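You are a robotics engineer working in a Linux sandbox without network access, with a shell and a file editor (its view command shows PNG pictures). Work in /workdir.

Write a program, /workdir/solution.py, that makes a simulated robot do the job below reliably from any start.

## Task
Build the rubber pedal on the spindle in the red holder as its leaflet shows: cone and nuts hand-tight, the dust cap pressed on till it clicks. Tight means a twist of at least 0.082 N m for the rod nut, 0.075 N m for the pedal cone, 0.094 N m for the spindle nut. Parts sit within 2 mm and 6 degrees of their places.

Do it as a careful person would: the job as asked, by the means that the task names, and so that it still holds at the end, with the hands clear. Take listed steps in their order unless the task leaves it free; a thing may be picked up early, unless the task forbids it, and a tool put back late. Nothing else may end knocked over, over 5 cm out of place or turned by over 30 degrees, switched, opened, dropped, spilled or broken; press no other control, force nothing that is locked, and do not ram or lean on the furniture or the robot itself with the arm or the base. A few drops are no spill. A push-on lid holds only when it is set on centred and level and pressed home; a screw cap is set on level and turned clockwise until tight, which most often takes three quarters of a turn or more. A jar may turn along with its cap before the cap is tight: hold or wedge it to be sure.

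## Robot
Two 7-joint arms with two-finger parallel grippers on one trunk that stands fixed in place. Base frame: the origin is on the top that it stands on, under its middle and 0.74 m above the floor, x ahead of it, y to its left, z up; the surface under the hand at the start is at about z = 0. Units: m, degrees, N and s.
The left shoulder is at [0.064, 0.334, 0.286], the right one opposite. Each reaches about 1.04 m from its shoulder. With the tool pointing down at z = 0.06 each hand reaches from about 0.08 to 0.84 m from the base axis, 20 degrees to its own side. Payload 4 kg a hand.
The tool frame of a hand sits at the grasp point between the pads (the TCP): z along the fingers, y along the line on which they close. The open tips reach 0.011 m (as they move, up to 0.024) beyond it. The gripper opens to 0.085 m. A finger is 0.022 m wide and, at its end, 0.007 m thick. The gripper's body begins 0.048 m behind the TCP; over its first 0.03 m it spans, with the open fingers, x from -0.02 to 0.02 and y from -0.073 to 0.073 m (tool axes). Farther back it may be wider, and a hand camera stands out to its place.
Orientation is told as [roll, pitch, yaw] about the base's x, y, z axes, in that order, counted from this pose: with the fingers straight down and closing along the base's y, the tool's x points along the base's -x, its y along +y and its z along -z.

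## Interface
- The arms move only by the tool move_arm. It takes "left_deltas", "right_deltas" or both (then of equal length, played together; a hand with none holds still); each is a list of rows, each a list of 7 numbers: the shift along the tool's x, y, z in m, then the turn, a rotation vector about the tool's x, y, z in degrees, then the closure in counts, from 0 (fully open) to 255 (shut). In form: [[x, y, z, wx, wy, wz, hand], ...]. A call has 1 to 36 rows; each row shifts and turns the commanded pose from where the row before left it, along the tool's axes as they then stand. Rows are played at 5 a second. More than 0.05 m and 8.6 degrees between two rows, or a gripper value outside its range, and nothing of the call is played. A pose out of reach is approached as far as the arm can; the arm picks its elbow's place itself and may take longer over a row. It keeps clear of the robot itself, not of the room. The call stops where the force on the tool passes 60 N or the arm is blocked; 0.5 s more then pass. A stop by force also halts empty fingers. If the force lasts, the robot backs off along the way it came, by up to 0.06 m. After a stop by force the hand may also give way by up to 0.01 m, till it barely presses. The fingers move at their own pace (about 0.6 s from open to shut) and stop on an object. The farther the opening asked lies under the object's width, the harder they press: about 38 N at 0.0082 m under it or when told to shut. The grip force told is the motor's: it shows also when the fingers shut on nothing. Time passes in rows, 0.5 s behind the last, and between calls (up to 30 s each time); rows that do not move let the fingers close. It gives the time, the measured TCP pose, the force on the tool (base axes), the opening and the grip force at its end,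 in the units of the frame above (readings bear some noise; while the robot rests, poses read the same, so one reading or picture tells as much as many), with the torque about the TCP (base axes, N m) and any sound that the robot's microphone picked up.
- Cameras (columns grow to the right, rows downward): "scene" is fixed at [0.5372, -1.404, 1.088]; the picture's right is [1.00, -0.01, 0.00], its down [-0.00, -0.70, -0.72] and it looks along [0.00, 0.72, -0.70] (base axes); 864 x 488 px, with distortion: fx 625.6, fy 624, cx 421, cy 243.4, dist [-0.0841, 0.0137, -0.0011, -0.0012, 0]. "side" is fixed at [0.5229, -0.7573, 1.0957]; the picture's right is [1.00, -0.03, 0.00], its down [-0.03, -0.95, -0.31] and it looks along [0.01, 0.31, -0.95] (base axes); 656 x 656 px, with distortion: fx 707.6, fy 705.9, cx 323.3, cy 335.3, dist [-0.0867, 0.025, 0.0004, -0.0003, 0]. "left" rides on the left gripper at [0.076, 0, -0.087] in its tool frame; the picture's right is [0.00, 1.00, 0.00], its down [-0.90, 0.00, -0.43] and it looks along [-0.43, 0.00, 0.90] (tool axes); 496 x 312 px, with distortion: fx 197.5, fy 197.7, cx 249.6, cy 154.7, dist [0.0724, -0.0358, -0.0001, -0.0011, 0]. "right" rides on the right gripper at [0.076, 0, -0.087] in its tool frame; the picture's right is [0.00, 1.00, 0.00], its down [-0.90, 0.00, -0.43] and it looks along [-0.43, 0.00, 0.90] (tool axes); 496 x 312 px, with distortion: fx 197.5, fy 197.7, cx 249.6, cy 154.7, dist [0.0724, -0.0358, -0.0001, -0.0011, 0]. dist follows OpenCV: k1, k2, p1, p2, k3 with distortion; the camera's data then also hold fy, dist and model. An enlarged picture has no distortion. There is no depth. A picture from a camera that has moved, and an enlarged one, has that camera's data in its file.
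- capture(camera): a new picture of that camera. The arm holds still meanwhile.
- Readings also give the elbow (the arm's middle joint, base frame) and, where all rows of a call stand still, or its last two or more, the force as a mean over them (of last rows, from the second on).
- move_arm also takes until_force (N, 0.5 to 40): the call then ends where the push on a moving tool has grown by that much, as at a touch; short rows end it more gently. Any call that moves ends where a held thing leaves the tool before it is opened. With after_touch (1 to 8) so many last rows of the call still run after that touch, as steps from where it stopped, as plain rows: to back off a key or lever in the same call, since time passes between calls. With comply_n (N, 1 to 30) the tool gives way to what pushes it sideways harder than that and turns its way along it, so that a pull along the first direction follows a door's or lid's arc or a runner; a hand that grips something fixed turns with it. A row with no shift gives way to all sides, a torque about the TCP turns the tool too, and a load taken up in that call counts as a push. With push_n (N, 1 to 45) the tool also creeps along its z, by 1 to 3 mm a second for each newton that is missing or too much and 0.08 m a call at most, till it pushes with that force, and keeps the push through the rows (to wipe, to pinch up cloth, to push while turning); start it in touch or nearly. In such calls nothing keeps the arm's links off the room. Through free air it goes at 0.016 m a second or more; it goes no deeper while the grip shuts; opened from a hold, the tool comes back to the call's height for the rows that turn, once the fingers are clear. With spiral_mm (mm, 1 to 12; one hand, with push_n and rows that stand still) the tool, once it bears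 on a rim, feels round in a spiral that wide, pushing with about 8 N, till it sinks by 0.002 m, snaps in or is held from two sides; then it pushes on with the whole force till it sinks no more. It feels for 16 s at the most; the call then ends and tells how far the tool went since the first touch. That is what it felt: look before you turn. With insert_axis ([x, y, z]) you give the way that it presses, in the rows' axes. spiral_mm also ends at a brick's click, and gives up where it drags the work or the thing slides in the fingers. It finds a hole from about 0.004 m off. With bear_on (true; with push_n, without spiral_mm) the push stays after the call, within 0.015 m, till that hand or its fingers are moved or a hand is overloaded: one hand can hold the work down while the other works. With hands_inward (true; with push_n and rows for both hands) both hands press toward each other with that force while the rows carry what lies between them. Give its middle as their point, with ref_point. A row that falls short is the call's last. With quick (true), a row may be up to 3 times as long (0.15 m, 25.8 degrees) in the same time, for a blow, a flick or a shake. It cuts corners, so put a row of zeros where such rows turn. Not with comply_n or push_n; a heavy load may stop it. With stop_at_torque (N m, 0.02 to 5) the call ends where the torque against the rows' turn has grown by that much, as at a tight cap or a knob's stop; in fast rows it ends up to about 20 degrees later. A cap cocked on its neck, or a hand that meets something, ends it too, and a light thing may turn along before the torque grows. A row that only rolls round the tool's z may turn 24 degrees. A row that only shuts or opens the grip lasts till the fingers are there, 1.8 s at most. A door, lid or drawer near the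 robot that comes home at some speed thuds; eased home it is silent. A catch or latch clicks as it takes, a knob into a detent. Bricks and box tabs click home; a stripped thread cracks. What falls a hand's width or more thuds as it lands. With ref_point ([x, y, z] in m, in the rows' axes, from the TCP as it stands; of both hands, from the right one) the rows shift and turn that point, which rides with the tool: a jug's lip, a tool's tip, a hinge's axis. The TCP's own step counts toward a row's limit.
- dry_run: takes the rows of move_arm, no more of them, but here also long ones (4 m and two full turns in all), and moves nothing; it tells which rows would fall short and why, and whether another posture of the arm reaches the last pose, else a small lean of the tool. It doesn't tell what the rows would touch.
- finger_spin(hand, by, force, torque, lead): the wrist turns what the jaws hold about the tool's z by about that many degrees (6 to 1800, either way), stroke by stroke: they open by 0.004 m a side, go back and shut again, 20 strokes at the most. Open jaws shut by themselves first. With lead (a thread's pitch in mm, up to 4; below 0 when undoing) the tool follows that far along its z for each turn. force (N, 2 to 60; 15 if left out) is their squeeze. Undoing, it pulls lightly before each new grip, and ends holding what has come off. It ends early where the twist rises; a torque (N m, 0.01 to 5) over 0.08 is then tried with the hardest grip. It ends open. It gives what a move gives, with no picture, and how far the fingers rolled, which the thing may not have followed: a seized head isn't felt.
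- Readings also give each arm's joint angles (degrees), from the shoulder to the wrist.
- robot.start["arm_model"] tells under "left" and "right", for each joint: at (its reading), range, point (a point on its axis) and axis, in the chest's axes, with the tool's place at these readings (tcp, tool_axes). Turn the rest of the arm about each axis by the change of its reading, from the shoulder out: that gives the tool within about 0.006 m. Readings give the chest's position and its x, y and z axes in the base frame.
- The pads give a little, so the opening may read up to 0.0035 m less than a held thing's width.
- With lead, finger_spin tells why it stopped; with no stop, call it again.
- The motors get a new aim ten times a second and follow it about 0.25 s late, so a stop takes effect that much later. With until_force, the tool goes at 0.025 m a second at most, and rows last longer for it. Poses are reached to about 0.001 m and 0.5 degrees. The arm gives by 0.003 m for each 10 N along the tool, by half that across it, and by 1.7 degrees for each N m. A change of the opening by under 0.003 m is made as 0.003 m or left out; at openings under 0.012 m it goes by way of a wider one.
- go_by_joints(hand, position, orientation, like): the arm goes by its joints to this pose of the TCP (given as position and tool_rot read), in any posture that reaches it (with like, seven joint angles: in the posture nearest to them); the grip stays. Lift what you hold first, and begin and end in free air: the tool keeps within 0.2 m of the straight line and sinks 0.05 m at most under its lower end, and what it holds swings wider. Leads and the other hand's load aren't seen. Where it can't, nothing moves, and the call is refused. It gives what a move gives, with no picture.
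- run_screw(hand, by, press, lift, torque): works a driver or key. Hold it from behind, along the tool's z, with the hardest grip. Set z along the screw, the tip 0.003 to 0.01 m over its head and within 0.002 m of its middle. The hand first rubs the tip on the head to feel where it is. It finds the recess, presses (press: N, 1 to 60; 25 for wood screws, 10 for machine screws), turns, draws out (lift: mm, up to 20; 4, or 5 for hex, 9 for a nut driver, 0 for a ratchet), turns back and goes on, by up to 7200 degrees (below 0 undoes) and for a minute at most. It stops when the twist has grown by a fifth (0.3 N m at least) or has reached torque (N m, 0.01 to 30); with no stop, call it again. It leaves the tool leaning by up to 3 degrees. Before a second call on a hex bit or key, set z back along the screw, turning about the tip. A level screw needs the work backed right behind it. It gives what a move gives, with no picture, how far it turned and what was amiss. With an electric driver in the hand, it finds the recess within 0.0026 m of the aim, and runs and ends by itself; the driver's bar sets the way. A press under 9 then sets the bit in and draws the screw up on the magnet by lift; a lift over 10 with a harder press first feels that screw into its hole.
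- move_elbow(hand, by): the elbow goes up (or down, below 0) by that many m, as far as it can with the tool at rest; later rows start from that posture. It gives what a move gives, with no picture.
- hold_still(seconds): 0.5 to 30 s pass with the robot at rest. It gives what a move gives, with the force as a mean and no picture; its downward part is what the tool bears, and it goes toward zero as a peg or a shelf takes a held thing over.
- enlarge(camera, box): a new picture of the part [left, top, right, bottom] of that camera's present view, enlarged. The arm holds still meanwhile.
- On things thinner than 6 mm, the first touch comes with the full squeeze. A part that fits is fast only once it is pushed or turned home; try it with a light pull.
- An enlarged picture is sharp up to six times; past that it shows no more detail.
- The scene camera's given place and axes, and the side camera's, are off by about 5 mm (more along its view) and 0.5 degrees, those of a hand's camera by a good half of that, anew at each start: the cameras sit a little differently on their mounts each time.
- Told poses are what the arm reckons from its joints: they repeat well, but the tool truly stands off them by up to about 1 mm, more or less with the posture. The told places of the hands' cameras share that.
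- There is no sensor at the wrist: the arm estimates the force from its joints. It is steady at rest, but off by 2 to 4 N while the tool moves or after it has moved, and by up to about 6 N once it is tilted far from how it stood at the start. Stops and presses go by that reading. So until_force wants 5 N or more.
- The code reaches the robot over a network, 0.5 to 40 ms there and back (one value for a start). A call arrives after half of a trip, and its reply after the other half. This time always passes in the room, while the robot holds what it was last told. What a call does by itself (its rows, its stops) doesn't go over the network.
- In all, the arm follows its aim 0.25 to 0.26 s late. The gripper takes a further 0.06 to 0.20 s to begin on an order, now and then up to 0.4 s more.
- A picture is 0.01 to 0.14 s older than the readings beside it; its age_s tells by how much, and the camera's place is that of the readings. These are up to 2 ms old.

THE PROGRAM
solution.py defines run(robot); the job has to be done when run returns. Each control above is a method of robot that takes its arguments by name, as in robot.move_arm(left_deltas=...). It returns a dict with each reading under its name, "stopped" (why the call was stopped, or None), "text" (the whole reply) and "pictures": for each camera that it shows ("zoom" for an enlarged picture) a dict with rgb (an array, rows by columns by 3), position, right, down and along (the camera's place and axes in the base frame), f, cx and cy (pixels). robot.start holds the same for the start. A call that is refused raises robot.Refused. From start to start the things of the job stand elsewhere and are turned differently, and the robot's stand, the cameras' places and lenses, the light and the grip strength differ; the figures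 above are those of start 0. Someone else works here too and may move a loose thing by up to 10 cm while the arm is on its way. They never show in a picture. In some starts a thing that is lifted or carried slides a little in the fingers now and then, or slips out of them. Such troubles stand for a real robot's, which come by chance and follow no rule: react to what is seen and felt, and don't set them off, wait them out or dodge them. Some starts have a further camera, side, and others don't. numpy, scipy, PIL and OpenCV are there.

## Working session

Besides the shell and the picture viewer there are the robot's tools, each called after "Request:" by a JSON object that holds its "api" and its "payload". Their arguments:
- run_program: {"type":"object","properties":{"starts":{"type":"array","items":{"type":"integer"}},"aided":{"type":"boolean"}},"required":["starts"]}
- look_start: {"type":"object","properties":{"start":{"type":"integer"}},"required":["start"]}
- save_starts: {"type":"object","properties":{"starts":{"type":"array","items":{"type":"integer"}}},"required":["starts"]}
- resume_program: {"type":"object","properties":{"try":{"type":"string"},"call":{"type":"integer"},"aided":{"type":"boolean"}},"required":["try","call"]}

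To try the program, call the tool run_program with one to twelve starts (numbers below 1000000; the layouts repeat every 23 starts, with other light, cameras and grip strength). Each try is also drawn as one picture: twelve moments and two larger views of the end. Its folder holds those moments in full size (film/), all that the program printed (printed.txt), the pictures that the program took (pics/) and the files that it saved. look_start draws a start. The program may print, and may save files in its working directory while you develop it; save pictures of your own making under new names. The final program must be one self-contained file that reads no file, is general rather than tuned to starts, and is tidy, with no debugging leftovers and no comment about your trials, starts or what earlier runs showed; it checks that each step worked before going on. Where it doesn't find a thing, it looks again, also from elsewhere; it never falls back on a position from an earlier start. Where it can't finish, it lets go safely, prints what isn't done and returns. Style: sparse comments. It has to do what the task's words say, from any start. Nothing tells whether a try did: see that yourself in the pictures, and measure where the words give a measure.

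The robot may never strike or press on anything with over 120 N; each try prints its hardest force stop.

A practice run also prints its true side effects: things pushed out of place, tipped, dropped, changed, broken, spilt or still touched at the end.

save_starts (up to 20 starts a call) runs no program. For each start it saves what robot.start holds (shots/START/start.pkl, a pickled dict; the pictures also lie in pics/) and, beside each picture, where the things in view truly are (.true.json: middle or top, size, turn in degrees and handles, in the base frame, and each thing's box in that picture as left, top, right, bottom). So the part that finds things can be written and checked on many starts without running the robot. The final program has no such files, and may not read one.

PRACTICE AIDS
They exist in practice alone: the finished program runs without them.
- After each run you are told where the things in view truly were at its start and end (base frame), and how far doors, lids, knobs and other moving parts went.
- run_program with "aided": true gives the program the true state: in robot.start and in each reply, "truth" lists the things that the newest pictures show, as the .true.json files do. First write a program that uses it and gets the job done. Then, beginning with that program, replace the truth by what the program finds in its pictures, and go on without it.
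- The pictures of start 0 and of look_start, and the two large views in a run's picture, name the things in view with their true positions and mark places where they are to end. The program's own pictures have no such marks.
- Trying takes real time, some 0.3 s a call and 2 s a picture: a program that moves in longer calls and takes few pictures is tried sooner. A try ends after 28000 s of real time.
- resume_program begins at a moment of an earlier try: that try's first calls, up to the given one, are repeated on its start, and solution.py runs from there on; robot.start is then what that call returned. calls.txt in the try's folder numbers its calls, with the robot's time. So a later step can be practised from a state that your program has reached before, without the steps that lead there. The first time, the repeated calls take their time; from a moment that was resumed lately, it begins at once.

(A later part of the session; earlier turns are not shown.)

Request:
{"api": "run_program", "payload": {"starts": [51,52,53,54,55,56,57,58,59,60,61,62], "aided": true}}

```text
start 51: the program ran to its end; ended at 1672 s after 1160 calls; force stops 0; side effects: none; picture: runs/038_start51/film.png
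truly, at the start (base frame, m): dust seal middle [0.39, -0.269, 0.021], turned -44.0 degrees; pedal ball race middle [0.421, -0.298, 0.021], turned -44.0 degrees; inner plate middle [0.544, -0.083, 0.043], turned 68.0 degrees; pedal barrel middle [0.555, -0.433, 0.033], turned -150.0 degrees; tread block middle [0.514, -0.298, 0.033], turned -46.0 degrees; tread block middle [0.57, 0.046, 0.033], turned -160.0 degrees; pedal reflector middle [0.771, -0.397, 0.031], turned -43.0 degrees; pedal reflector middle [0.807, -0.431, 0.031], turned -43.0 degrees; outer plate middle [0.858, -0.505, 0.014], turned -49.0 degrees; race cup middle [0.745, -0.34, 0.005], turned -64.0 degrees; pedal ball race middle [0.451, -0.327, 0.021], turned -44.0 degrees; brass washer middle [0.481, -0.357, 0.02], turned -44.0 degrees; rod nut middle [0.686, -0.217, 0.004], turned -97.0 degrees; rod nut middle [0.626, -0.551, 0.004], turned 135.0 degrees; pedal cone middle [0.612, -0.219, 0.007], turned -6.0 degrees; spindle nut middle [0.684, -0.522, 0.004], turned -77.0 degrees
truly, at the end (base frame, m): dust seal middle [0.658, -0.318, 0.032], turned 167.0 degrees; pedal ball race middle [0.657, -0.318, 0.036], turned 11.0 degrees; inner plate middle [0.658, -0.318, 0.077], turned 134.0 degrees; pedal barrel middle [0.657, -0.319, 0.074], turned -127.0 degrees; tread block middle [0.678, -0.34, 0.074], turned -47.0 degrees; tread block middle [0.638, -0.298, 0.074], turned 135.0 degrees; pedal reflector middle [0.683, -0.346, 0.081], turned -47.0 degrees; pedal reflector middle [0.633, -0.292, 0.081], turned -44.0 degrees; outer plate middle [0.742, -0.211, 0.002], turned -70.0 degrees; race cup middle [0.745, -0.34, 0.005], turned -64.0 degrees; pedal ball race middle [0.451, -0.327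, 0.021], turned -44.0 degrees; brass washer middle [0.481, -0.356, 0.02], turned -44.0 degrees; rod nut middle [0.686, -0.217, 0.004], turned -97.0 degrees; rod nut middle [0.626, -0.551, 0.004], turned 135.0 degrees; pedal cone middle [0.612, -0.219, 0.007], turned -6.0 degrees; spindle nut middle [0.684, -0.522, 0.004], turned -77.0 degrees
TROUBLE 3 a move was stopped: stopped in row 17 (right hand): the held thing left the tool; the commanded pose is now th
TROUBLE 8 the outer plate could not be taken up
TROUBLE 8 the outer plate could not be taken up
TROUBLE 8 the outer plate could not be taken up
TROUBLE 8 the outer plate could not be taken up
TROUBLE 8 the outer plate could not be taken up
GAVE UP 8 the outer plate could not be taken up

start 52: the program ran to its end; ended at 819 s after 762 calls; force stops 0; side effects: pedal barrel on the floor; picture: runs/038_start52/film.png
truly, at the start (base frame, m): dust seal middle [0.385, -0.257, 0.021], turned -22.0 degrees; pedal ball race middle [0.424, -0.272, 0.021], turned -22.0 degrees; inner plate middle [0.649, -0.29, 0.043], turned -5.0 degrees; pedal barrel middle [0.632, -0.213, 0.033], turned 135.0 degrees; tread block middle [0.567, -0.21, 0.033], turned -137.0 degrees; tread block middle [0.613, -0.461, 0.033], turned 45.0 degrees; pedal reflector middle [0.768, -0.45, 0.031], turned -40.0 degrees; pedal reflector middle [0.807, -0.482, 0.031], turned -40.0 degrees; outer plate middle [0.903, -0.532, 0.014], turned -46.0 degrees; race cup middle [0.819, -0.6, 0.005], turned -12.0 degrees; pedal ball race middle [0.463, -0.288, 0.021], turned -22.0 degrees; brass washer middle [0.501, -0.304, 0.02], turned -22.0 degrees; rod nut middle [0.412, -0.437, 0.004], turned -142.0 degrees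; rod nut middle [0.735, -0.345, 0.004], turned 33.0 degrees; pedal cone middle [0.721, -0.505, 0.007], turned -132.0 degrees; spindle nut middle [0.571, -0.423, 0.004], turned -136.0 degrees
truly, at the end (base frame, m): dust seal middle [0.658, -0.389, 0.032], turned -164.0 degrees; pedal ball race middle [0.657, -0.389, 0.036], turned 61.0 degrees; inner plate middle [0.658, -0.389, 0.077], turned -45.0 degrees; pedal barrel middle [0.718, -0.891, -0.731], turned -147.0 degrees; tread block middle [0.567, -0.21, 0.033], turned -137.0 degrees; tread block middle [0.613, -0.461, 0.033], turned 45.0 degrees; pedal reflector middle [0.768, -0.45, 0.031], turned -40.0 degrees; pedal reflector middle [0.807, -0.482, 0.031], turned -40.0 degrees; outer plate middle [0.903, -0.532, 0.014], turned -46.0 degrees; race cup middle [0.819, -0.6, 0.005], turned -12.0 degrees; pedal ball race middle [0.463, -0.288, 0.021], turned -22.0 degrees; brass washer middle [0.501, -0.304, 0.02], turned -22.0 degrees; rod nut middle [0.412, -0.437, 0.004], turned -142.0 degrees; rod nut middle [0.735, -0.345, 0.004], turned 33.0 degrees; pedal cone middle [0.721, -0.505, 0.007], turned -132.0 degrees; spindle nut middle [0.571, -0.423, 0.004], turned -136.0 degrees
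TROUBLE 3 a move was stopped: stopped in row 8 (right hand): the held thing left the tool; the commanded pose is now the
TROUBLE 3 a pose is out of reach
TROUBLE 3 a pose is out of reach
TROUBLE 3 a pose is out of reach
TROUBLE 3 a pose is out of reach
TROUBLE 3 a pose is out of reach
TROUBLE 3 a pose is out of reach
TROUBLE 3 a pose is out of reach
TROUBLE 3 a pose is out of reach
TROUBLE 3 a pose is out of reach
TROUBLE 3 a pose is out of reach
TROUBLE 3 a pose is out of reach
TROUBLE 3 a pose is out of reach
TROUBLE 3 a pose is out of reach
TROUBLE 3 a pose is out of reach
TROUBLE 3 a pose is out of reach
TROUBLE 3 a pose is out of reach
TROUBLE 3 a pose is out of reach
TROUBLE 3 a pose is out of reach
TROUBLE 3 a pose is out of reach
TROUBLE 3 a pose is out of reach
TROUBLE 3 a pose is out of reach
TROUBLE 3 a pose is out of reach
TROUBLE 3 a pose is out of reach
TROUBLE 3 a pose is out of reach
GAVE UP 3 a pose is out of reach
CRASH Trouble('a pose is out of reach')

start 53: the program ran to its end; ended at 1895 s after 1353 calls; force stops 0; side effects: pedal nut1 on the floor; picture: runs/038_start53/film.png
truly, at the start (base frame, m): dust seal middle [0.352, -0.278, 0.021], turned -49.0 degrees; pedal ball race middle [0.38, -0.31, 0.021], turned -49.0 degrees; inner plate middle [0.498, -0.422, 0.043], turned -161.0 degrees; pedal barrel middle [0.483, -0.203, 0.033], turned -26.0 degrees; tread block middle [0.521, -0.117, 0.033], turned 94.0 degrees; tread block middle [0.731, -0.227, 0.033], turned -138.0 degrees; pedal reflector middle [0.746, -0.458, 0.031], turned -10.0 degrees; pedal reflector middle [0.796, -0.467, 0.031], turned -10.0 degrees; outer plate middle [0.951, -0.418, 0.014], turned -54.0 degrees; race cup middle [0.923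, -0.514, 0.005], turned -97.0 degrees; pedal ball race middle [0.407, -0.342, 0.021], turned -49.0 degrees; brass washer middle [0.435, -0.374, 0.02], turned -49.0 degrees; rod nut middle [0.788, -0.283, 0.004], turned 113.0 degrees; rod nut middle [0.571, -0.497, 0.004], turned 163.0 degrees; pedal cone middle [0.661, -0.22, 0.007], turned -94.0 degrees; spindle nut middle [0.63, -0.521, 0.004], turned -55.0 degrees
truly, at the end (base frame, m): dust seal middle [0.657, -0.318, 0.032], turned -114.0 degrees; pedal ball race middle [0.657, -0.318, 0.036], turned -120.0 degrees; inner plate middle [0.658, -0.318, 0.077], turned -44.0 degrees; pedal barrel middle [0.658, -0.318, 0.074], turned -56.0 degrees; tread block middle [0.679, -0.339, 0.074], turned -45.0 degrees; tread block middle [0.637, -0.298, 0.074], turned 137.0 degrees; pedal reflector middle [0.685, -0.344, 0.081], turned -46.0 degrees; pedal reflector middle [0.632, -0.293, 0.081], turned -43.0 degrees; outer plate middle [0.658, -0.318, 0.109], turned -44.0 degrees; race cup middle [0.923, -0.514, 0.005], turned -97.0 degrees; pedal ball race middle [0.407, -0.342, 0.021], turned -49.0 degrees; brass washer middle [0.435, -0.374, 0.02], turned -49.0 degrees; rod nut middle [0.788, -0.283, 0.004], turned 113.0 degrees; rod nut middle [0.14, -0.834, -0.736], turned 124.0 degrees; pedal cone middle [0.661, -0.22, 0.007], turned -94.0 degrees; spindle nut middle [0.63, -0.521, 0.004], turned -55.0 degrees
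TROUBLE 9 a pose is out of reach
TROUBLE 9 the rod nut could not be taken up
GAVE UP 9 the rod nut could not be taken up

start 54: the program ran to its end; ended at 2108 s after 1048 calls; force stops 0; side effects: none; picture: runs/038_start54/film.png
truly, at the start (base frame, m): dust seal middle [0.48, -0.28, 0.021], turned -79.0 degrees; pedal ball race middle [0.488, -0.321, 0.021], turned -79.0 degrees; inner plate middle [0.702, -0.321, 0.043], turned 106.0 degrees; pedal barrel middle [0.463, -0.203, 0.033], turned 85.0 degrees; tread block middle [0.568, -0.071, 0.033], turned -179.0 degrees; tread block middle [0.295, -0.329, 0.033], turned 98.0 degrees; pedal reflector middle [0.783, -0.402, 0.031], turned -66.0 degrees; pedal reflector middle [0.804, -0.447, 0.031], turned -66.0 degrees; outer plate middle [0.886, -0.508, 0.014], turned -18.0 degrees; race cup middle [0.65, -0.525, 0.005], turned -27.0 degrees; pedal ball race middle [0.496, -0.362, 0.021], turned -79.0 degrees; brass washer middle [0.504, -0.404, 0.02], turned -79.0 degrees; rod nut middle [0.564, -0.576, 0.004], turned -114.0 degrees; rod nut middle [0.948, -0.593, 0.004], turned -63.0 degrees; pedal cone middle [0.67, -0.685, 0.007], turned 36.0 degrees; spindle nut middle [0.721, -0.549, 0.004], turned 23.0 degrees
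truly, at the end (base frame, m): dust seal middle [0.658, -0.389, 0.032], turned -61.0 degrees; pedal ball race middle [0.658, -0.389, 0.036], turned -138.0 degrees; inner plate middle [0.657, -0.389, 0.077], turned 134.0 degrees; pedal barrel middle [0.657, -0.389, 0.074], turned 55.0 degrees; tread block middle [0.637, -0.368, 0.074], turned 135.0 degrees; tread block middle [0.677, -0.41, 0.074], turned -44.0 degrees; pedal reflector middle [0.682, -0.415, 0.081], turned -44.0 degrees; pedal reflector middle [0.632, -0.362, 0.081], turned -46.0 degrees; outer plate middle [0.657, -0.389, 0.109], turned -45.0 degrees; race cup middle [0.657, -0.389, 0.112], turned -168.0 degrees; pedal ball race middle [0.657, -0.389, 0.114], turned -120.0 degrees; brass washer middle [0.658, -0.389, 0.129], turned -76.0 degrees; rod nut middle [0.677, -0.41, 0.114], turned -158.0 degrees; rod nut middle [0.637, -0.368, 0.114], turned -160.0 degrees; pedal cone middle [0.658, -0.389, 0.121], turned -23.0 degrees; spindle nut middle [0.658, -0.389, 0.133], turned -52.0 degrees
ALL DONE

start 55: the program ran to its end; ended at 3067 s after 2047 calls; force stops 0; side effects: none; picture: runs/038_start55/film.png
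truly, at the start (base frame, m): dust seal middle [0.336, -0.25, 0.021], turned -46.0 degrees; pedal ball race middle [0.365, -0.28, 0.021], turned -46.0 degrees; inner plate middle [0.554, -0.339, 0.043], turned -36.0 degrees; pedal barrel middle [0.509, -0.172, 0.033], turned -10.0 degrees; tread block middle [0.501, -0.1, 0.033], turned 154.0 degrees; tread block middle [0.497, -0.258, 0.033], turned 119.0 degrees; pedal reflector middle [0.754, -0.372, 0.031], turned -68.0 degrees; pedal reflector middle [0.773, -0.419, 0.031], turned -68.0 degrees; outer plate middle [0.889, -0.46, 0.014], turned -45.0 degrees; race cup middle [0.64, -0.446, 0.005], turned 68.0 degrees; pedal ball race middle [0.394, -0.31, 0.021], turned -46.0 degrees; brass washer middle [0.423, -0.34, 0.02], turned -46.0 degrees; rod nut middle [0.579, -0.105, 0.004], turned -173.0 degrees; rod nut middle [0.968, -0.435, 0.004], turned 128.0 degrees; pedal cone middle [0.702, -0.481, 0.007], turned -130.0 degrees; spindle nut middle [0.766, -0.653, 0.004], turned 26.0 degrees
truly, at the end (base frame, m): dust seal middle [0.658, -0.318, 0.032], turned 14.0 degrees; pedal ball race middle [0.658, -0.318, 0.036], turned -166.0 degrees; inner plate middle [0.658, -0.318, 0.077], turned -46.0 degrees; pedal barrel middle [0.657, -0.318, 0.074], turned 168.0 degrees; tread block middle [0.637, -0.296, 0.074], turned 133.0 degrees; tread block middle [0.678, -0.338, 0.074], turned -46.0 degrees; pedal reflector middle [0.683, -0.344, 0.081], turned -46.0 degrees; pedal reflector middle [0.632, -0.29, 0.081], turned -49.0 degrees; outer plate middle [0.658, -0.317, 0.109], turned -46.0 degrees; race cup middle [0.64, -0.446, 0.005], turned 68.0 degrees; pedal ball race middle [0.394, -0.31, 0.021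], turned -46.0 degrees; brass washer middle [0.423, -0.34, 0.02], turned -46.0 degrees; rod nut middle [0.678, -0.338, 0.114], turned 88.0 degrees; rod nut middle [0.648, -0.297, 0.114], turned 82.0 degrees; pedal cone middle [0.702, -0.481, 0.007], turned -130.0 degrees; spindle nut middle [0.766, -0.653, 0.004], turned 26.0 degrees
TROUBLE 0 the fingers met something on their way down
TROUBLE 10 the rod nut could not be taken up
TROUBLE 10 the rod nut could not be taken up
GAVE UP 10 the rod nut could not be taken up

start 56: the program ran to its end; ended at 1910 s after 986 calls; force stops 0; side effects: none; picture: runs/038_start56/film.png
truly, at the start (base frame, m): dust seal middle [0.449, -0.184, 0.021], turned -61.0 degrees; pedal ball race middle [0.47, -0.221, 0.021], turned -61.0 degrees; inner plate middle [0.632, -0.426, 0.043], turned -59.0 degrees; pedal barrel middle [0.508, -0.087, 0.033], turned -157.0 degrees; tread block middle [0.705, -0.219, 0.033], turned -10.0 degrees; tread block middle [0.545, -0.192, 0.033], turned 44.0 degrees; pedal reflector middle [0.739, -0.295, 0.031], turned -48.0 degrees; pedal reflector middle [0.773, -0.332, 0.031], turned -48.0 degrees; outer plate middle [0.904, -0.505, 0.014], turned -26.0 degrees; race cup middle [0.743, -0.552, 0.005], turned -88.0 degrees; pedal ball race middle [0.49, -0.257, 0.021], turned -61.0 degrees; brass washer middle [0.511, -0.294, 0.02], turned -61.0 degrees; rod nut middle [0.746, -0.381, 0.004], turned 159.0 degrees; rod nut middle [0.48, -0.425, 0.004], turned 105.0 degrees; pedal cone middle [0.957, -0.478, 0.007], turned 123.0 degrees; spindle nut middle [0.44, -0.299, 0.004], turned 91.0 degrees
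truly, at the end (base frame, m): dust seal middle [0.658, -0.318, 0.032], turned 155.0 degrees; pedal ball race middle [0.658, -0.318, 0.036], turned 57.0 degrees; inner plate middle [0.657, -0.318, 0.077], turned -46.0 degrees; pedal barrel middle [0.658, -0.318, 0.074], turned 161.0 degrees; tread block middle [0.637, -0.297, 0.074], turned 134.0 degrees; tread block middle [0.678, -0.34, 0.074], turned -47.0 degrees; pedal reflector middle [0.683, -0.345, 0.081], turned -47.0 degrees; pedal reflector middle [0.632, -0.291, 0.081], turned -47.0 degrees; outer plate middle [0.657, -0.318, 0.109], turned -46.0 degrees; race cup middle [0.658, -0.318, 0.112], turned -72.0 degrees; pedal ball race middle [0.658, -0.318, 0.114], turned -60.0 degrees; brass washer middle [0.658, -0.318, 0.129], turned -134.0 degrees; rod nut middle [0.637, -0.298, 0.114], turned 60.0 degrees; rod nut middle [0.677, -0.339, 0.114], turned 25.0 degrees; pedal cone middle [0.658, -0.318, 0.121], turned 154.0 degrees; spindle nut middle [0.658, -0.318, 0.133], turned 128.0 degrees
TROUBLE 16 the dust cap has been moved
ALL DONE

start 57: the program ran to its end; ended at 2954 s after 1662 calls; force stops 116, the hardest at 63 N; side effects: pedal dome on the floor; picture: runs/038_start57/film.png
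truly, at the start (base frame, m): dust seal middle [0.398, -0.333, 0.021], turned -45.0 degrees; pedal ball race middle [0.428, -0.362, 0.021], turned -45.0 degrees; inner plate middle [0.621, -0.192, 0.043], turned -115.0 degrees; pedal barrel middle [0.742, -0.408, 0.033], turned 104.0 degrees; tread block middle [0.688, -0.237, 0.033], turned 4.0 degrees; tread block middle [0.687, -0.442, 0.033], turned -14.0 degrees; pedal reflector middle [0.82, -0.327, 0.031], turned -77.0 degrees; pedal reflector middle [0.831, -0.376, 0.031], turned -77.0 degrees; outer plate middle [0.794, -0.545, 0.014], turned -22.0 degrees; race cup middle [0.76, -0.466, 0.005], turned 176.0 degrees; pedal ball race middle [0.457, -0.392, 0.021], turned -45.0 degrees; brass washer middle [0.487, -0.422, 0.02], turned -45.0 degrees; rod nut middle [0.747, -0.26, 0.004], turned -78.0 degrees; rod nut middle [0.647, -0.496, 0.004], turned 164.0 degrees; pedal cone middle [0.445, -0.263, 0.007], turned 122.0 degrees; spindle nut middle [0.538, -0.213, 0.004], turned -164.0 degrees
truly, at the end (base frame, m): dust seal middle [0.658, -0.318, 0.032], turned -11.0 degrees; pedal ball race middle [0.658, -0.318, 0.036], turned -144.0 degrees; inner plate middle [0.657, -0.318, 0.077], turned -46.0 degrees; pedal barrel middle [0.657, -0.318, 0.074], turned 102.0 degrees; tread block middle [0.637, -0.297, 0.074], turned 135.0 degrees; tread block middle [0.678, -0.34, 0.074], turned -46.0 degrees; pedal reflector middle [0.683, -0.345, 0.081], turned -45.0 degrees; pedal reflector middle [0.631, -0.292, 0.081], turned -45.0 degrees; outer plate middle [0.657, -0.318, 0.108], turned -47.0 degrees; race cup middle [0.657, -0.318, 0.112], turned 120.0 degrees; pedal ball race middle [0.657, -0.318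, 0.114], turned -26.0 degrees; brass washer middle [0.658, -0.319, 0.129], turned -135.0 degrees; rod nut middle [0.637, -0.298, 0.114], turned -135.0 degrees; rod nut middle [0.677, -0.339, 0.114], turned 88.0 degrees; pedal cone middle [0.658, -0.318, 0.121], turned 97.0 degrees; spindle nut middle [0.658, -0.318, 0.133], turned -177.0 degrees
TROUBLE 14 the brass washer has slipped out
TROUBLE 14 a move was stopped: stopped in row 3 (right hand): the held thing left the tool; the commanded pose is now the
TROUBLE 14 the brass washer was not gripped
TROUBLE 14 the brass washer has slipped out
TROUBLE 16 a move was stopped: stopped in row 14 (right hand): the held thing left the tool; the commanded pose is now th
TROUBLE 16 the dust cap does not go on
TROUBLE 16 the dust cap does not go on
TROUBLE 16 the dust cap does not go on
TROUBLE 16 the dust cap does not go on
TROUBLE 16 the dust cap does not go on
TROUBLE 16 the dust cap does not go on
TROUBLE 16 the dust cap does not go on
TROUBLE 16 the dust cap does not go on
TROUBLE 16 the dust cap does not go on
TROUBLE 16 the dust cap does not go on
GAVE UP 16 the dust cap does not go on

start 58: the program ran to its end; ended at 2130 s after 1555 calls; force stops 0; side effects: none; picture: runs/038_start58/film.png
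truly, at the start (base frame, m): dust seal middle [0.435, -0.324, 0.021], turned -45.0 degrees; pedal ball race middle [0.465, -0.353, 0.021], turned -45.0 degrees; inner plate middle [0.547, -0.155, 0.043], turned -81.0 degrees; pedal barrel middle [0.395, -0.241, 0.033], turned -61.0 degrees; tread block middle [0.469, -0.208, 0.033], turned 76.0 degrees; tread block middle [0.687, -0.172, 0.033], turned 151.0 degrees; pedal reflector middle [0.812, -0.326, 0.031], turned -39.0 degrees; pedal reflector middle [0.851, -0.358, 0.031], turned -39.0 degrees; outer plate middle [0.72, -0.456, 0.014], turned -53.0 degrees; race cup middle [0.613, -0.423, 0.005], turned -171.0 degrees; pedal ball race middle [0.495, -0.383, 0.021], turned -45.0 degrees; brass washer middle [0.525, -0.412, 0.02], turned -45.0 degrees; rod nut middle [0.729, -0.542, 0.004], turned 15.0 degrees; rod nut middle [0.774, -0.396, 0.004], turned -12.0 degrees; pedal cone middle [0.59, -0.26, 0.007], turned -171.0 degrees; spindle nut middle [0.598, -0.466, 0.004], turned 48.0 degrees
truly, at the end (base frame, m): dust seal middle [0.658, -0.318, 0.032], turned -19.0 degrees; pedal ball race middle [0.658, -0.318, 0.036], turned 70.0 degrees; inner plate middle [0.657, -0.318, 0.077], turned -46.0 degrees; pedal barrel middle [0.658, -0.318, 0.074], turned -74.0 degrees; tread block middle [0.678, -0.34, 0.074], turned -45.0 degrees; tread block middle [0.637, -0.297, 0.074], turned 132.0 degrees; pedal reflector middle [0.683, -0.345, 0.081], turned -45.0 degrees; pedal reflector middle [0.633, -0.292, 0.081], turned -48.0 degrees; outer plate middle [0.657, -0.319, 0.109], turned -46.0 degrees; race cup middle [0.657, -0.319, 0.114], turned -171.0 degrees; pedal ball race middle [0.62, -0.328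, 0.019], turned -35.0 degrees; brass washer middle [0.525, -0.412, 0.02], turned -45.0 degrees; rod nut middle [0.677, -0.339, 0.114], turned -28.0 degrees; rod nut middle [0.637, -0.298, 0.114], turned -79.0 degrees; pedal cone middle [0.59, -0.26, 0.007], turned -171.0 degrees; spindle nut middle [0.598, -0.466, 0.004], turned 48.0 degrees
TROUBLE 12 the ball race could not be taken up
TROUBLE 12 the ball race could not be taken up
TROUBLE 12 the ball race could not be taken up
GAVE UP 12 the ball race could not be taken up

start 59: the program ran to its end; ended at 3029 s after 1825 calls; force stops 0; side effects: pedal dome on the floor; picture: runs/038_start59/film.png
truly, at the start (base frame, m): dust seal middle [0.321, -0.236, 0.021], turned -37.0 degrees; pedal ball race middle [0.354, -0.261, 0.021], turned -37.0 degrees; inner plate middle [0.472, -0.112, 0.043], turned 135.0 degrees; pedal barrel middle [0.494, -0.265, 0.033], turned -16.0 degrees; tread block middle [0.553, -0.522, 0.033], turned -7.0 degrees; tread block middle [0.579, -0.362, 0.033], turned -127.0 degrees; pedal reflector middle [0.734, -0.387, 0.031], turned -66.0 degrees; pedal reflector middle [0.755, -0.433, 0.031], turned -66.0 degrees; outer plate middle [0.828, -0.492, 0.014], turned -34.0 degrees; race cup middle [0.883, -0.443, 0.005], turned 50.0 degrees; pedal ball race middle [0.388, -0.287, 0.021], turned -37.0 degrees; brass washer middle [0.421, -0.313, 0.02], turned -37.0 degrees; rod nut middle [0.524, -0.317, 0.004], turned -35.0 degrees; rod nut middle [0.615, -0.576, 0.004], turned -166.0 degrees; pedal cone middle [0.808, -0.368, 0.007], turned 45.0 degrees; spindle nut middle [0.566, -0.479, 0.004], turned -133.0 degrees
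truly, at the end (base frame, m): dust seal middle [0.658, -0.318, 0.032], turned 145.0 degrees; pedal ball race middle [0.658, -0.318, 0.036], turned -128.0 degrees; inner plate middle [0.657, -0.318, 0.077], turned 134.0 degrees; pedal barrel middle [0.658, -0.318, 0.074], turned -32.0 degrees; tread block middle [0.637, -0.296, 0.074], turned 135.0 degrees; tread block middle [0.678, -0.339, 0.074], turned -46.0 degrees; pedal reflector middle [0.683, -0.345, 0.081], turned -46.0 degrees; pedal reflector middle [0.632, -0.291, 0.081], turned -44.0 degrees; outer plate middle [0.657, -0.318, 0.108], turned -46.0 degrees; race cup middle [0.657, -0.318, 0.112], turned -148.0 degrees; pedal ball race middle [0.658, -0.318, 0.114], turned 161.0 degrees; brass washer middle [0.658, -0.318, 0.129], turned -139.0 degrees; rod nut middle [0.678, -0.339, 0.114], turned -152.0 degrees; rod nut middle [0.637, -0.297, 0.114], turned 72.0 degrees; pedal cone middle [0.658, -0.318, 0.121], turned -65.0 degrees; spindle nut middle [0.658, -0.318, 0.133], turned -173.0 degrees
TROUBLE 14 a move was stopped: stopped in row 6 (right hand): the held thing left the tool; the commanded pose is now the
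TROUBLE 14 the brass washer has slipped out
TROUBLE 16 the dust cap does not go on
TROUBLE 16 the dust cap does not go on
TROUBLE 16 the dust cap does not go on
TROUBLE 16 the dust cap does not go on
TROUBLE 16 the dust cap does not go on
TROUBLE 16 the dust cap does not go on
TROUBLE 16 the dust cap does not go on
TROUBLE 16 the dust cap does not go on
TROUBLE 16 the dust cap does not go on
TROUBLE 16 the dust cap does not go on
TROUBLE 16 the dust cap does not go on
TROUBLE 16 the dust cap does not go on
TROUBLE 16 the dust cap does not go on
TROUBLE 16 the dust cap does not go on
TROUBLE 16 the dust cap does not go on
TROUBLE 16 the dust cap does not go on
TROUBLE 16 the dust cap does not go on
TROUBLE 16 the dust cap does not go on
GAVE UP 16 the dust cap does not go on

start 60: the program ran to its end; ended at 1273 s after 1422 calls; force stops 0; side effects: none; picture: runs/038_start60/film.png
truly, at the start (base frame, m): dust seal middle [0.343, -0.261, 0.021], turned -45.0 degrees; pedal ball race middle [0.373, -0.291, 0.021], turned -45.0 degrees; inner plate middle [0.548, -0.273, 0.043], turned -48.0 degrees; pedal barrel middle [0.475, -0.112, 0.033], turned 134.0 degrees; tread block middle [0.505, -0.305, 0.033], turned -67.0 degrees; tread block middle [0.452, -0.23, 0.033], turned 93.0 degrees; pedal reflector middle [0.785, -0.322, 0.031], turned -39.0 degrees; pedal reflector middle [0.824, -0.353, 0.031], turned -39.0 degrees; outer plate middle [0.936, -0.426, 0.014], turned -13.0 degrees; race cup middle [0.666, -0.611, 0.005], turned -132.0 degrees; pedal ball race middle [0.403, -0.32, 0.021], turned -45.0 degrees; brass washer middle [0.433, -0.35, 0.02], turned -45.0 degrees; rod nut middle [0.656, -0.438, 0.004], turned 72.0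 degrees; rod nut middle [0.638, -0.538, 0.004], turned -77.0 degrees; pedal cone middle [0.699, -0.251, 0.007], turned 61.0 degrees; spindle nut middle [0.876, -0.57, 0.004], turned 130.0 degrees
truly, at the end (base frame, m): dust seal middle [0.658, -0.318, 0.032], turned 163.0 degrees; pedal ball race middle [0.657, -0.318, 0.036], turned -164.0 degrees; inner plate middle [0.593, -0.187, 0.008], turned -32.0 degrees; pedal barrel middle [0.475, -0.112, 0.033], turned 134.0 degrees; tread block middle [0.505, -0.305, 0.033], turned -67.0 degrees; tread block middle [0.452, -0.23, 0.033], turned 93.0 degrees; pedal reflector middle [0.785, -0.322, 0.031], turned -39.0 degrees; pedal reflector middle [0.824, -0.353, 0.031], turned -39.0 degrees; outer plate middle [0.936, -0.426, 0.014], turned -13.0 degrees; race cup middle [0.666, -0.611, 0.005], turned -132.0 degrees; pedal ball race middle [0.403, -0.32, 0.021], turned -45.0 degrees; brass washer middle [0.433, -0.35, 0.02], turned -45.0 degrees; rod nut middle [0.656, -0.438, 0.004], turned 72.0 degrees; rod nut middle [0.638, -0.538, 0.004], turned -77.0 degrees; pedal cone middle [0.699, -0.251, 0.007], turned 61.0 degrees; spindle nut middle [0.876, -0.57, 0.004], turned 130.0 degrees
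TROUBLE 2 the inner plate was not found again
TROUBLE 2 the inner plate was not found again
TROUBLE 2 the inner plate was not found again
TROUBLE 2 the inner plate was not found again
TROUBLE 2 the inner plate was not found again
GAVE UP 2 the inner plate was not found again

start 61: the program ran to its end; ended at 2567 s after 2078 calls; force stops 0; side effects: pedal washer on the floor; picture: runs/038_start61/film.png
truly, at the start (base frame, m): dust seal middle [0.484, -0.222, 0.021], turned -50.0 degrees; pedal ball race middle [0.511, -0.254, 0.021], turned -50.0 degrees; inner plate middle [0.595, -0.186, 0.043], turned -91.0 degrees; pedal barrel middle [0.623, -0.044, 0.033], turned -169.0 degrees; tread block middle [0.689, -0.079, 0.033], turned -59.0 degrees; tread block middle [0.749, -0.438, 0.033], turned 155.0 degrees; pedal reflector middle [0.787, -0.491, 0.031], turned -19.0 degrees; pedal reflector middle [0.834, -0.507, 0.031], turned -19.0 degrees; outer plate middle [0.862, -0.423, 0.014], turned -47.0 degrees; race cup middle [0.588, -0.415, 0.005], turned -167.0 degrees; pedal ball race middle [0.538, -0.286, 0.021], turned -50.0 degrees; brass washer middle [0.565, -0.318, 0.02], turned -50.0 degrees; rod nut middle [0.62, -0.448, 0.004], turned -80.0 degrees; rod nut middle [0.717, -0.516, 0.004], turned 126.0 degrees; pedal cone middle [0.744, -0.565, 0.007], turned -155.0 degrees; spindle nut middle [0.547, -0.47, 0.004], turned 154.0 degrees
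truly, at the end (base frame, m): dust seal middle [0.693, -0.354, 0.032], turned 2.0 degrees; pedal ball race middle [0.693, -0.354, 0.036], turned -1.0 degrees; inner plate middle [0.693, -0.354, 0.077], turned -46.0 degrees; pedal barrel middle [0.693, -0.354, 0.074], turned 142.0 degrees; tread block middle [0.713, -0.374, 0.074], turned -47.0 degrees; tread block middle [0.672, -0.332, 0.074], turned 132.0 degrees; pedal reflector middle [0.718, -0.379, 0.081], turned -47.0 degrees; pedal reflector middle [0.667, -0.327, 0.081], turned -48.0 degrees; outer plate middle [0.693, -0.353, 0.108], turned -46.0 degrees; race cup middle [0.693, -0.354, 0.112], turned 128.0 degrees; pedal ball race middle [0.693, -0.354, 0.114], turned -52.0 degrees; brass washer middle [0.898, -1.189, -0.731], turned 159.0 degrees; rod nut middle [0.713, -0.374, 0.114], turned -164.0 degrees; rod nut middle [0.673, -0.333, 0.114], turned 72.0 degrees; pedal cone middle [0.693, -0.354, 0.121], turned -4.0 degrees; spindle nut middle [0.547, -0.47, 0.004], turned 154.0 degrees
TROUBLE 14 the brass washer was not found again
TROUBLE 14 the brass washer was not found again
TROUBLE 14 the brass washer was not found again
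TROUBLE 14 the brass washer was not found again
TROUBLE 14 the brass washer was not found again
TROUBLE 14 the brass washer was not found again
GAVE UP 14 the brass washer was not found again

start 62: the program ran to its end; ended at 1148 s after 1202 calls; force stops 0; side effects: none; picture: runs/038_start62/film.png
truly, at the start (base frame, m): dust seal middle [0.324, -0.244, 0.021], turned -40.0 degrees; pedal ball race middle [0.356, -0.271, 0.021], turned -40.0 degrees; inner plate middle [0.564, -0.238, 0.043], turned 174.0 degrees; pedal barrel middle [0.673, -0.199, 0.033], turned 39.0 degrees; tread block middle [0.448, -0.194, 0.033], turned 83.0 degrees; tread block middle [0.608, -0.415, 0.033], turned 141.0 degrees; pedal reflector middle [0.776, -0.303, 0.031], turned -42.0 degrees; pedal reflector middle [0.814, -0.336, 0.031], turned -42.0 degrees; outer plate middle [0.811, -0.482, 0.014], turned -65.0 degrees; race cup middle [0.678, -0.536, 0.005], turned 144.0 degrees; pedal ball race middle [0.388, -0.298, 0.021], turned -40.0 degrees; brass washer middle [0.421, -0.325, 0.02], turned -40.0 degrees; rod nut middle [0.522, -0.453, 0.004], turned -20.0 degrees; rod nut middle [0.7, -0.588, 0.004], turned 2.0 degrees; pedal cone middle [0.741, -0.425, 0.007], turned -46.0 degrees; spindle nut middle [0.475, -0.424, 0.004], turned 37.0 degrees
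truly, at the end (base frame, m): dust seal middle [0.657, -0.318, 0.032], turned 0.0 degrees; pedal ball race middle [0.657, -0.318, 0.036], turned -120.0 degrees; inner plate middle [0.588, -0.32, 0.012], turned -166.0 degrees; pedal barrel middle [0.673, -0.199, 0.033], turned 39.0 degrees; tread block middle [0.448, -0.194, 0.033], turned 83.0 degrees; tread block middle [0.608, -0.415, 0.033], turned 141.0 degrees; pedal reflector middle [0.776, -0.303, 0.031], turned -42.0 degrees; pedal reflector middle [0.814, -0.336, 0.031], turned -42.0 degrees; outer plate middle [0.811, -0.482, 0.014], turned -65.0 degrees; race cup middle [0.678, -0.536, 0.005], turned 144.0 degrees; pedal ball race middle [0.388, -0.298, 0.021], turned -40.0 degrees; brass washer middle [0.421, -0.325, 0.02], turned -40.0 degrees; rod nut middle [0.522, -0.453, 0.004], turned -20.0 degrees; rod nut middle [0.7, -0.588, 0.004], turned 2.0 degrees; pedal cone middle [0.741, -0.425, 0.007], turned -46.0 degrees; spindle nut middle [0.475, -0.424, 0.004], turned 37.0 degrees
TROUBLE 2 the inner plate was not found again
TROUBLE 2 the inner plate was not found again
TROUBLE 2 the inner plate was not found again
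TROUBLE 2 the inner plate was not found again
GAVE UP 2 the inner plate was not found again
```

```bash
cd /workdir; for s in 51 52 53 54 55 56 57 58 59 60 61 62; do echo "== $s"; grep -E "DROP|TROUBLE|GAVE|WORLD|sweep|aside" runs/038_start$s/log.txt | grep -v "induced" | awk '{ if ($0 ~ /WORLD/ && $0 ~ /holder \[ *-?[0-9]+\.?[0-9]* +-?[01]\.[0-9]* +[0-9]+\.[0-9]*\]/ && $0 ~ /tilt 0$/) next; print }' | sed -E 's/WORLD ([a-z ]+) \[[^]]*\] holder/W \1/; s/a move was stopped: stopped in row [0-9]+ \(right hand\)://; s/; the commanded.*//' | cut -c1-105 | awk '{k=$0; sub(/^\[[0-9]+\] */,"",k); if (k!=p) print; p=k}' | tail -16; done
```

```text
== 51
[634] TROUBLE 8 the outer plate could not be taken up
[635]   W outer plate [-34.6 135.3   2.7] yaw -70.00 tilt 180
[673] sweep [ 42.97 -22.5    0.  ] [-45.  -0.   0.]
[764] TROUBLE 8 the outer plate could not be taken up
[765]   W outer plate [-31.8 135.3   2.7] yaw -69.00 tilt 180
[802] sweep [ 42.97 -22.5    0.  ] [-45.  -0.   0.]
[891] TROUBLE 8 the outer plate could not be taken up
[892]   W outer plate [-29.7 136.    2.7] yaw -69.00 tilt 180
[929] sweep [ 42.97 -22.5    0.  ] [-45.  -0.   0.]
[1023] TROUBLE 8 the outer plate could not be taken up
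[1024]   W outer plate [-22.6 136.    2.7] yaw -68.00 tilt 180
[1061] sweep [ 42.97 -22.5    0.  ] [-45.  -0.   0.]
[1102] sweep [ 35.68 -32.86   0.  ] [120.  15.   0.]
[1153] TROUBLE 8 the outer plate could not be taken up
[1154]   W outer plate [-16.2 135.3   2.7] yaw -70.00 tilt 180
[1154] GAVE UP 8 the outer plate could not be taken up
== 52
[0] DROPS [8]
[188] TROUBLE 3  the held thing left the tool
[189]   W pedal barrel [ -42.4 -221.2    9.5] yaw 35.00 tilt 89
[570] TROUBLE 3 a pose is out of reach
[571]   W pedal barrel [ 398.2 -311.9 -730.5] yaw -147.00 tilt 90
[578] TROUBLE 3 a pose is out of reach
[755] GAVE UP 3 a pose is out of reach
== 53
[95]   W dust seal [-110.7  -72.2    2.8] yaw -11.00 tilt 0
[173] DROP ball race [-202.37 -191.62  108.04] travel 1
[249] DROP inner plate [ -14.36 -116.    113.55] travel 1
[252]   W inner plate [ -18.1 -128.1   43.8] yaw -101.00 tilt 0
[373]   W tread block [31.4  0.6 74.8] yaw -45.00 tilt 1
[416] DROP reflector [ 51.04 -25.14 164.74] travel 1
[419]   W pedal reflector [ 55.4 -41.8   6.8] yaw 45.00 tilt 90
[450] sweep [-24.  -0.   0.] [-45.  -0.   0.]
[472] aside Fallen [-140.   40.    0.] 150.00 [59.93 25.33  0.08]
[522]   W pedal reflector [38.5  0.6 81.8] yaw -47.00 tilt 1
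[554]   W pedal reflector [-35.1  -0.8  81.8] yaw -43.00 tilt 1
[599] DROP rod nut [-37.71 -40.59 134.5 ] travel 1
[602]   W rod nut [  -0.4 -731.2 -735.2] yaw 124.00 tilt 0
[718] TROUBLE 9 a pose is out of reach
[1346] TROUBLE 9 the rod nut could not be taken up
[1347] GAVE UP 9 the rod nut could not be taken up
== 54
[0] DROPS [11, 12, 13, 15, 16]
[234]   W tread block [30.1 -0.8 74.5] yaw -45.00 tilt 1
[515] DROP race cup [-57.47 -48.71 148.02] travel 1
[518]   W race cup [-78.7 -60.4   5.5] yaw 165.00 tilt 0
[586] DROP ball race [-48.5  -47.64 149.42] travel 1
[589]   W pedal ball race [-44.8 -50.4   2.5] yaw -75.00 tilt 0
[662] DROP cone [-26.45 -25.31 165.12] travel 1
[665]   W pedal cone [-149.4  -60.5   19.5] yaw 83.00 tilt 90
[703] aside Fallen [-140.   60.    0.] 120.00 [-59.91  -5.3   -0.1 ]
[723] aside Kind [-160.   60.    0.] 75.00 [74.8  55.    0.14]
[838] DROP spindle nut [ 66.66 -55.45 121.05] travel 1
[841]   W spindle nut [106.5 -62.9   4.5] yaw 22.00 tilt 0
[942] DROP dust cap [-14.38 -61.85 124.1 ] travel 1
[982] aside Fallen [  40. -140.    0.] -75.00 [-74.64  50.1   -0.07]
[1003] aside Kind [  20. -120.    0.] -150.00 [89.66 54.9   0.12]
== 55
[132] TROUBLE 0 the fingers met something on their way down
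[250] DROP barrel [-63.23 -43.94 111.17] travel 1
[253]   W pedal barrel [-77.8 -74.5   9.2] yaw -74.00 tilt 90
[291] aside Fallen [-140.   40.    0.] 105.00 [105.03  15.     0.3 ]
[335]   W pedal barrel [-0.9 -0.2 74.2] yaw 170.00 tilt 180
[349] DROP tread block [-47.64  -0.68 135.91] travel 1
[352]   W tread block [-153.6  -21.6   13.2] yaw 114.00 tilt 90
[392] aside Fallen [-140.   40.    0.] 60.00 [59.77 -0.    0.2 ]
[410] aside Kind [-140.   40.    0.] 180.00 [-90.18  55.    -0.08]
[525] DROP reflector [ 38.    -3.74 166.33] travel 1
[528]   W pedal reflector [136.8 129.4   2.2] yaw -14.00 tilt 90
[623] aside Fallen [-140.   40.    0.] 120.00 [-60.25  35.2    0.1 ]
[783] DROP rod nut [-64.23 -10.03 165.21] travel 1
[786]   W rod nut [-22.1   8.3 114.2] yaw 82.00 tilt 0
[1412] TROUBLE 10 the rod nut could not be taken up
[2041] GAVE UP 10 the rod nut could not be taken up
== 56
[0] DROPS [1, 4, 12, 14, 15]
[127] DROP ball race [-203.15  -65.78  168.35] travel 1
[130]   W pedal ball race [-250.2 -157.6    2.4] yaw -37.00 tilt 0
[264] DROP tread block [-139.15    4.58  166.09] travel 1
[267]   W tread block [-166.3    4.4   33.4] yaw 40.00 tilt 0
[516]   W rod nut [ 28.8   0.6 114.4] yaw 27.00 tilt 1
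[630] DROP ball race [  0.24  -0.6  147.73] travel 1
[726] DROP brass washer [-84.67 -72.61 133.07] travel 1
[729]   W brass washer [ -85.5 -136.8    1.4] yaw 52.00 tilt 180
[790]   W brass washer [ -0.9  -0.9 129.4] yaw -129.00 tilt 180
[802] DROP spindle nut [-65.85 -36.46 153.2 ] travel 1
[805]   W spindle nut [-75.8 -23.7   4.4] yaw 165.00 tilt 0
[908] TROUBLE 16 the dust cap has been moved
== 57
[659]   W race cup [ -0.4  -0.5 112.6] yaw 120.00 tilt 1
[689]   W pedal ball race [ -0.4  -0.5 114.6] yaw -26.00 tilt 1
[701] DROP cone [-56.6  -49.25 144.89] travel 1
[704]   W pedal cone [-94.3 -67.8   7.6] yaw 126.00 tilt 0
[813] DROP brass washer [-47.2  -60.96 151.98] travel 1
[816]   W brass washer [-44.1 -61.4   1.6] yaw -29.00 tilt 0
[859] TROUBLE 14 the brass washer has slipped out
[860]   W brass washer [-48.4 -61.4   1.6] yaw -35.00 tilt 0
[908] TROUBLE 14  the held thing left the tool
[909]   W brass washer [-157.4   55.8    2.6] yaw 122.00 tilt 4
[949] TROUBLE 14 the brass washer was not gripped
[950]   W brass washer [-141.1   43.8    1.6] yaw -142.00 tilt 0
[1008] TROUBLE 14 the brass washer has slipped out
[1101] TROUBLE 16  the held thing left the tool
[1234] TROUBLE 16 the dust cap does not go on
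[1644] GAVE UP 16 the dust cap does not go on
== 58
[0] DROPS [12, 13, 16]
[230]   W tread block [30.5 -0.  74.2] yaw -45.00 tilt 1
[528]   W race cup [  0.1  -0.7 114.2] yaw -171.00 tilt 9
[543] DROP ball race [  0.29  -0.86 167.36] travel 1
[546]   W pedal ball race [-19.7 -33.3  19.2] yaw -35.00 tilt 90
[827] TROUBLE 12 the ball race could not be taken up
[1549] GAVE UP 12 the ball race could not be taken up
== 59
[566] DROP race cup [-35.55  -6.36 166.34] travel 1
[569]   W race cup [-68.5  -4.4   7.3] yaw -129.00 tilt 15
[605] aside Kind [-140.   40.    0.] 75.00 [19.97  9.71 -0.24]
[661] DROP ball race [-211.98 -170.4   107.7 ] travel 1
[664]   W pedal ball race [-202.9 -213.3    2.3] yaw -61.00 tilt 0
[733] DROP cone [ 37.58   3.83 165.41] travel 1
[736]   W pedal cone [69.3 20.8  7.3] yaw 55.00 tilt 0
[845] DROP brass washer [-170.4  -164.72  106.98] travel 1
[848]   W brass washer [-185.4 -154.6   11.3] yaw -34.00 tilt 0
[891] TROUBLE 14  the held thing left the tool
[892]   W brass washer [-178.4 -133.4    1.3] yaw 24.00 tilt 0
[935] TROUBLE 14 the brass washer has slipped out
[936]   W brass washer [-181.2 -134.8    1.3] yaw 31.00 tilt 0
[1081] DROP dust cap [-23.8  -29.21 165.51] travel 1
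[1209] TROUBLE 16 the dust cap does not go on
[1810] GAVE UP 16 the dust cap does not go on
== 60
[0] DROPS [2, 4, 9, 12, 13, 14]
[163] DROP inner plate [-74.33 -55.49 109.77] travel 1
[166]   W inner plate [-138.4   47.6    8.6] yaw -32.00 tilt 98
[700] TROUBLE 2 the inner plate was not found again
[1416] GAVE UP 2 the inner plate was not found again
== 61
[0] DROPS [12, 13, 14, 16]
[571] DROP ball race [-159.52  -62.56  108.91] travel 1
[574]   W pedal ball race [-140.   -76.    12.7] yaw -48.00 tilt 0
[646] DROP cone [106.99 -89.19 119.28] travel 1
[649]   W pedal cone [ 215.1 -126.1    9.7] yaw -153.00 tilt 90
[736] aside Fallen [-220.   60.    0.] -90.00 [-90.12  10.1    0.  ]
[757] aside Kind [-220.   60.    0.] 90.00 [90.18 55.2  -0.22]
[853] DROP brass washer [ -0.4   -0.63 146.59] travel 1
[856]   W brass washer [-281.7 -888.8 -727.3] yaw -22.00 tilt 90
[1069] TROUBLE 14 the brass washer was not found again
[1070]   W brass washer [ 736.2 -444.6 -730.3] yaw 159.00 tilt 90
[1271] TROUBLE 14 the brass washer was not found again
[2072] GAVE UP 14 the brass washer was not found again
== 62
[0] DROPS [2, 4, 6, 8, 9, 10, 11, 15]
[153] DROP inner plate [-61.75 -42.5  109.96] travel 1
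[156]   W inner plate [-48.  -50.7  12.3] yaw -166.00 tilt 92
[437] TROUBLE 2 the inner plate was not found again
[1196] GAVE UP 2 the inner plate was not found again
```

```bash
cd /workdir; awk -F'[][]' '$2>=1081 && $2<=1250' runs/038_start59/log.txt | grep -v -E "arrivals" | sed -E 's/np.float64//g; s/; the commanded.*//' | cut -c1-170 | head -36; echo; awk -F'[][]' '$2>=1100 && $2<=1190' runs/038_start57/log.txt | sed -E 's/np.float64//g; s/; the commanded.*//' | cut -c1-170 | head -16
```

```text
[1081] HEARD thud, thud
[1081] DROP dust cap [-23.8  -29.21 165.51] travel 1
[1082] HEARD thud, thud, thud, thud
[1083] TROUBLE 16 induced drop
[1159] found dust cap Kind 32 [ 905.87 -638.43   -0.32] -30.15 0.58
[1165] examine dust cap Kind [405.33 -48.61  -0.78] 0.00 0.70 {'Kind': (0.7), 'Fallen': (0.28), 'Inverted': 0} 3 #260
[1165] grip dust cap Kind 23.18 [-20.02  35.    -0.  ] 29.40 ready True slant 35.00
[1168] hover [ 1.13 -0.5   0.  ] 0.33 #263
[1168] both [ 909.5  -639.47   -0.98] -0.02 0.23
[1170] at [-0.2 -0.6 -0. ]
[1171] gap 29.70 [ 1.4 -0.1  1.3]
[1172] held [ 0.14 -0.08  0.1 ] [0.01 0.   0.01] 0.36 29.70 | true None #264
[1174] held [ 3.7  -0.14 -5.74] [-0.02  0.05 -0.01] 0.77 29.70 | true None #265
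[1174] seat [-20.15  35.14   0.11] 0
[1176] target [0.45 0.08 0.  ] -0.00 0.39 #266
[1178] held [ 6.25  0.05 -9.32] [0.01 0.04 0.01] 0.34 29.70 | true None #267
[1184] held [-0.07 -0.13 -0.05] [-0.04  0.03 -0.03] 0.28 29.70 | true None #268
[1184] settled [-0.67  0.14 33.65]
[1185] STOPPED move_arm stopped in row 7 (right hand): the force on the tool changed by as much as was asked
[1185] sink 123.50 -> [ -0.5   -0.15 145.04] [-0.7  0.5  3. ] stopped in row 7 (right hand): the force on the tool changed by as much as was asked
[1187] STOPPED move_arm stopped in row 7 (right hand): the force on the tool changed by as much as was asked
[1187] sink 123.50 -> [  1.48  -0.67 145.68] [-1.5  1.   2. ] stopped in row 7 (right hand): the force on the tool changed by as much as was asked
[1189] STOPPED move_arm stopped in row 7 (right hand): the force on the tool changed by as much as was asked
[1189] sink 123.50 -> [ -0.2   -1.67 145.26] [2.2 1.5 1.8] stopped in row 7 (right hand): the force on the tool changed by as much as was asked
[1191] STOPPED move_arm stopped in row 7 (right hand): the force on the tool changed by as much as was asked
[1191] sink 123.50 -> [  0.11  -0.16 145.29] [0.7 1.6 3. ] stopped in row 7 (right hand): the force on the tool changed by as much as was asked
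[1193] STOPPED move_arm stopped in row 6 (right hand): the force on the tool changed by as much as was asked
[1193] sink 123.50 -> [ -1.16  -1.77 144.87] [1.8 2.  1.3] stopped in row 6 (right hand): the force on the tool changed by as much as was asked
[1195] STOPPED move_arm stopped in row 7 (right hand): the force on the tool changed by as much as was asked
[1195] sink 123.50 -> [ -1.34  -1.34 144.93] [ 0.8 -0.9  2.3] stopped in row 7 (right hand): the force on the tool changed by as much as was asked
[1197] STOPPED move_arm stopped in row 6 (right hand): the force on the tool changed by as much as was asked
[1197] sink 123.50 -> [ -0.22  -1.35 145.36] [-0.3  0.2  0.4] stopped in row 6 (right hand): the force on the tool changed by as much as was asked
[1199] STOPPED move_arm stopped in row 8 (right hand): the force on the tool changed by as much as was asked
[1199] sink 123.50 -> [  1.99  -0.74 145.03] [-3.   0.4  2.5] stopped in row 8 (right hand): the force on the tool changed by as much as was asked
[1201] STOPPED move_arm stopped in row 6 (right hand): the force on the tool changed by as much as was asked
[1201] sink 123.50 -> [  0.38  -1.79 145.05] [1.4 1.4 1.6] stopped in row 6 (right hand): the force on the tool changed by as much as was asked

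[1100] held [ 0.03 -0.01 -0.03] [-0.   -0.01 -0.  ] 0.70 29.70 | true None #258
[1100] seat [20.05 34.93 -0.05] 0
[1101] HEARD thud, thud
[1101] STOPPED move_arm stopped in row 14 (right hand): the held thing left the tool
[1101] TROUBLE 16 a move was stopped: stopped in row 14 (right hand): the held thing left the tool
[1103] HEARD thud, thud
[1104] HEARD thud
[1177] found dust cap Kind 32 [ 907.57 -638.62   -0.59] -6.68 0.57
[1183] examine dust cap Kind [405.38 -49.32  -1.58] 0.00 0.71 {'Kind': (0.71), 'Fallen': (0.2), 'Inverted': 0} 3 #269
[1183] grip dust cap Kind 23.19 [-19.89  35.     0.  ] 29.40 ready True slant 35.00
[1186] hover [ 0.92 -0.21  0.  ] 0.31 #272
[1186] both [ 909.4  -640.14   -2.39] 0.11 0.29
[1190] at [-0.56 -0.38  0.09]
```

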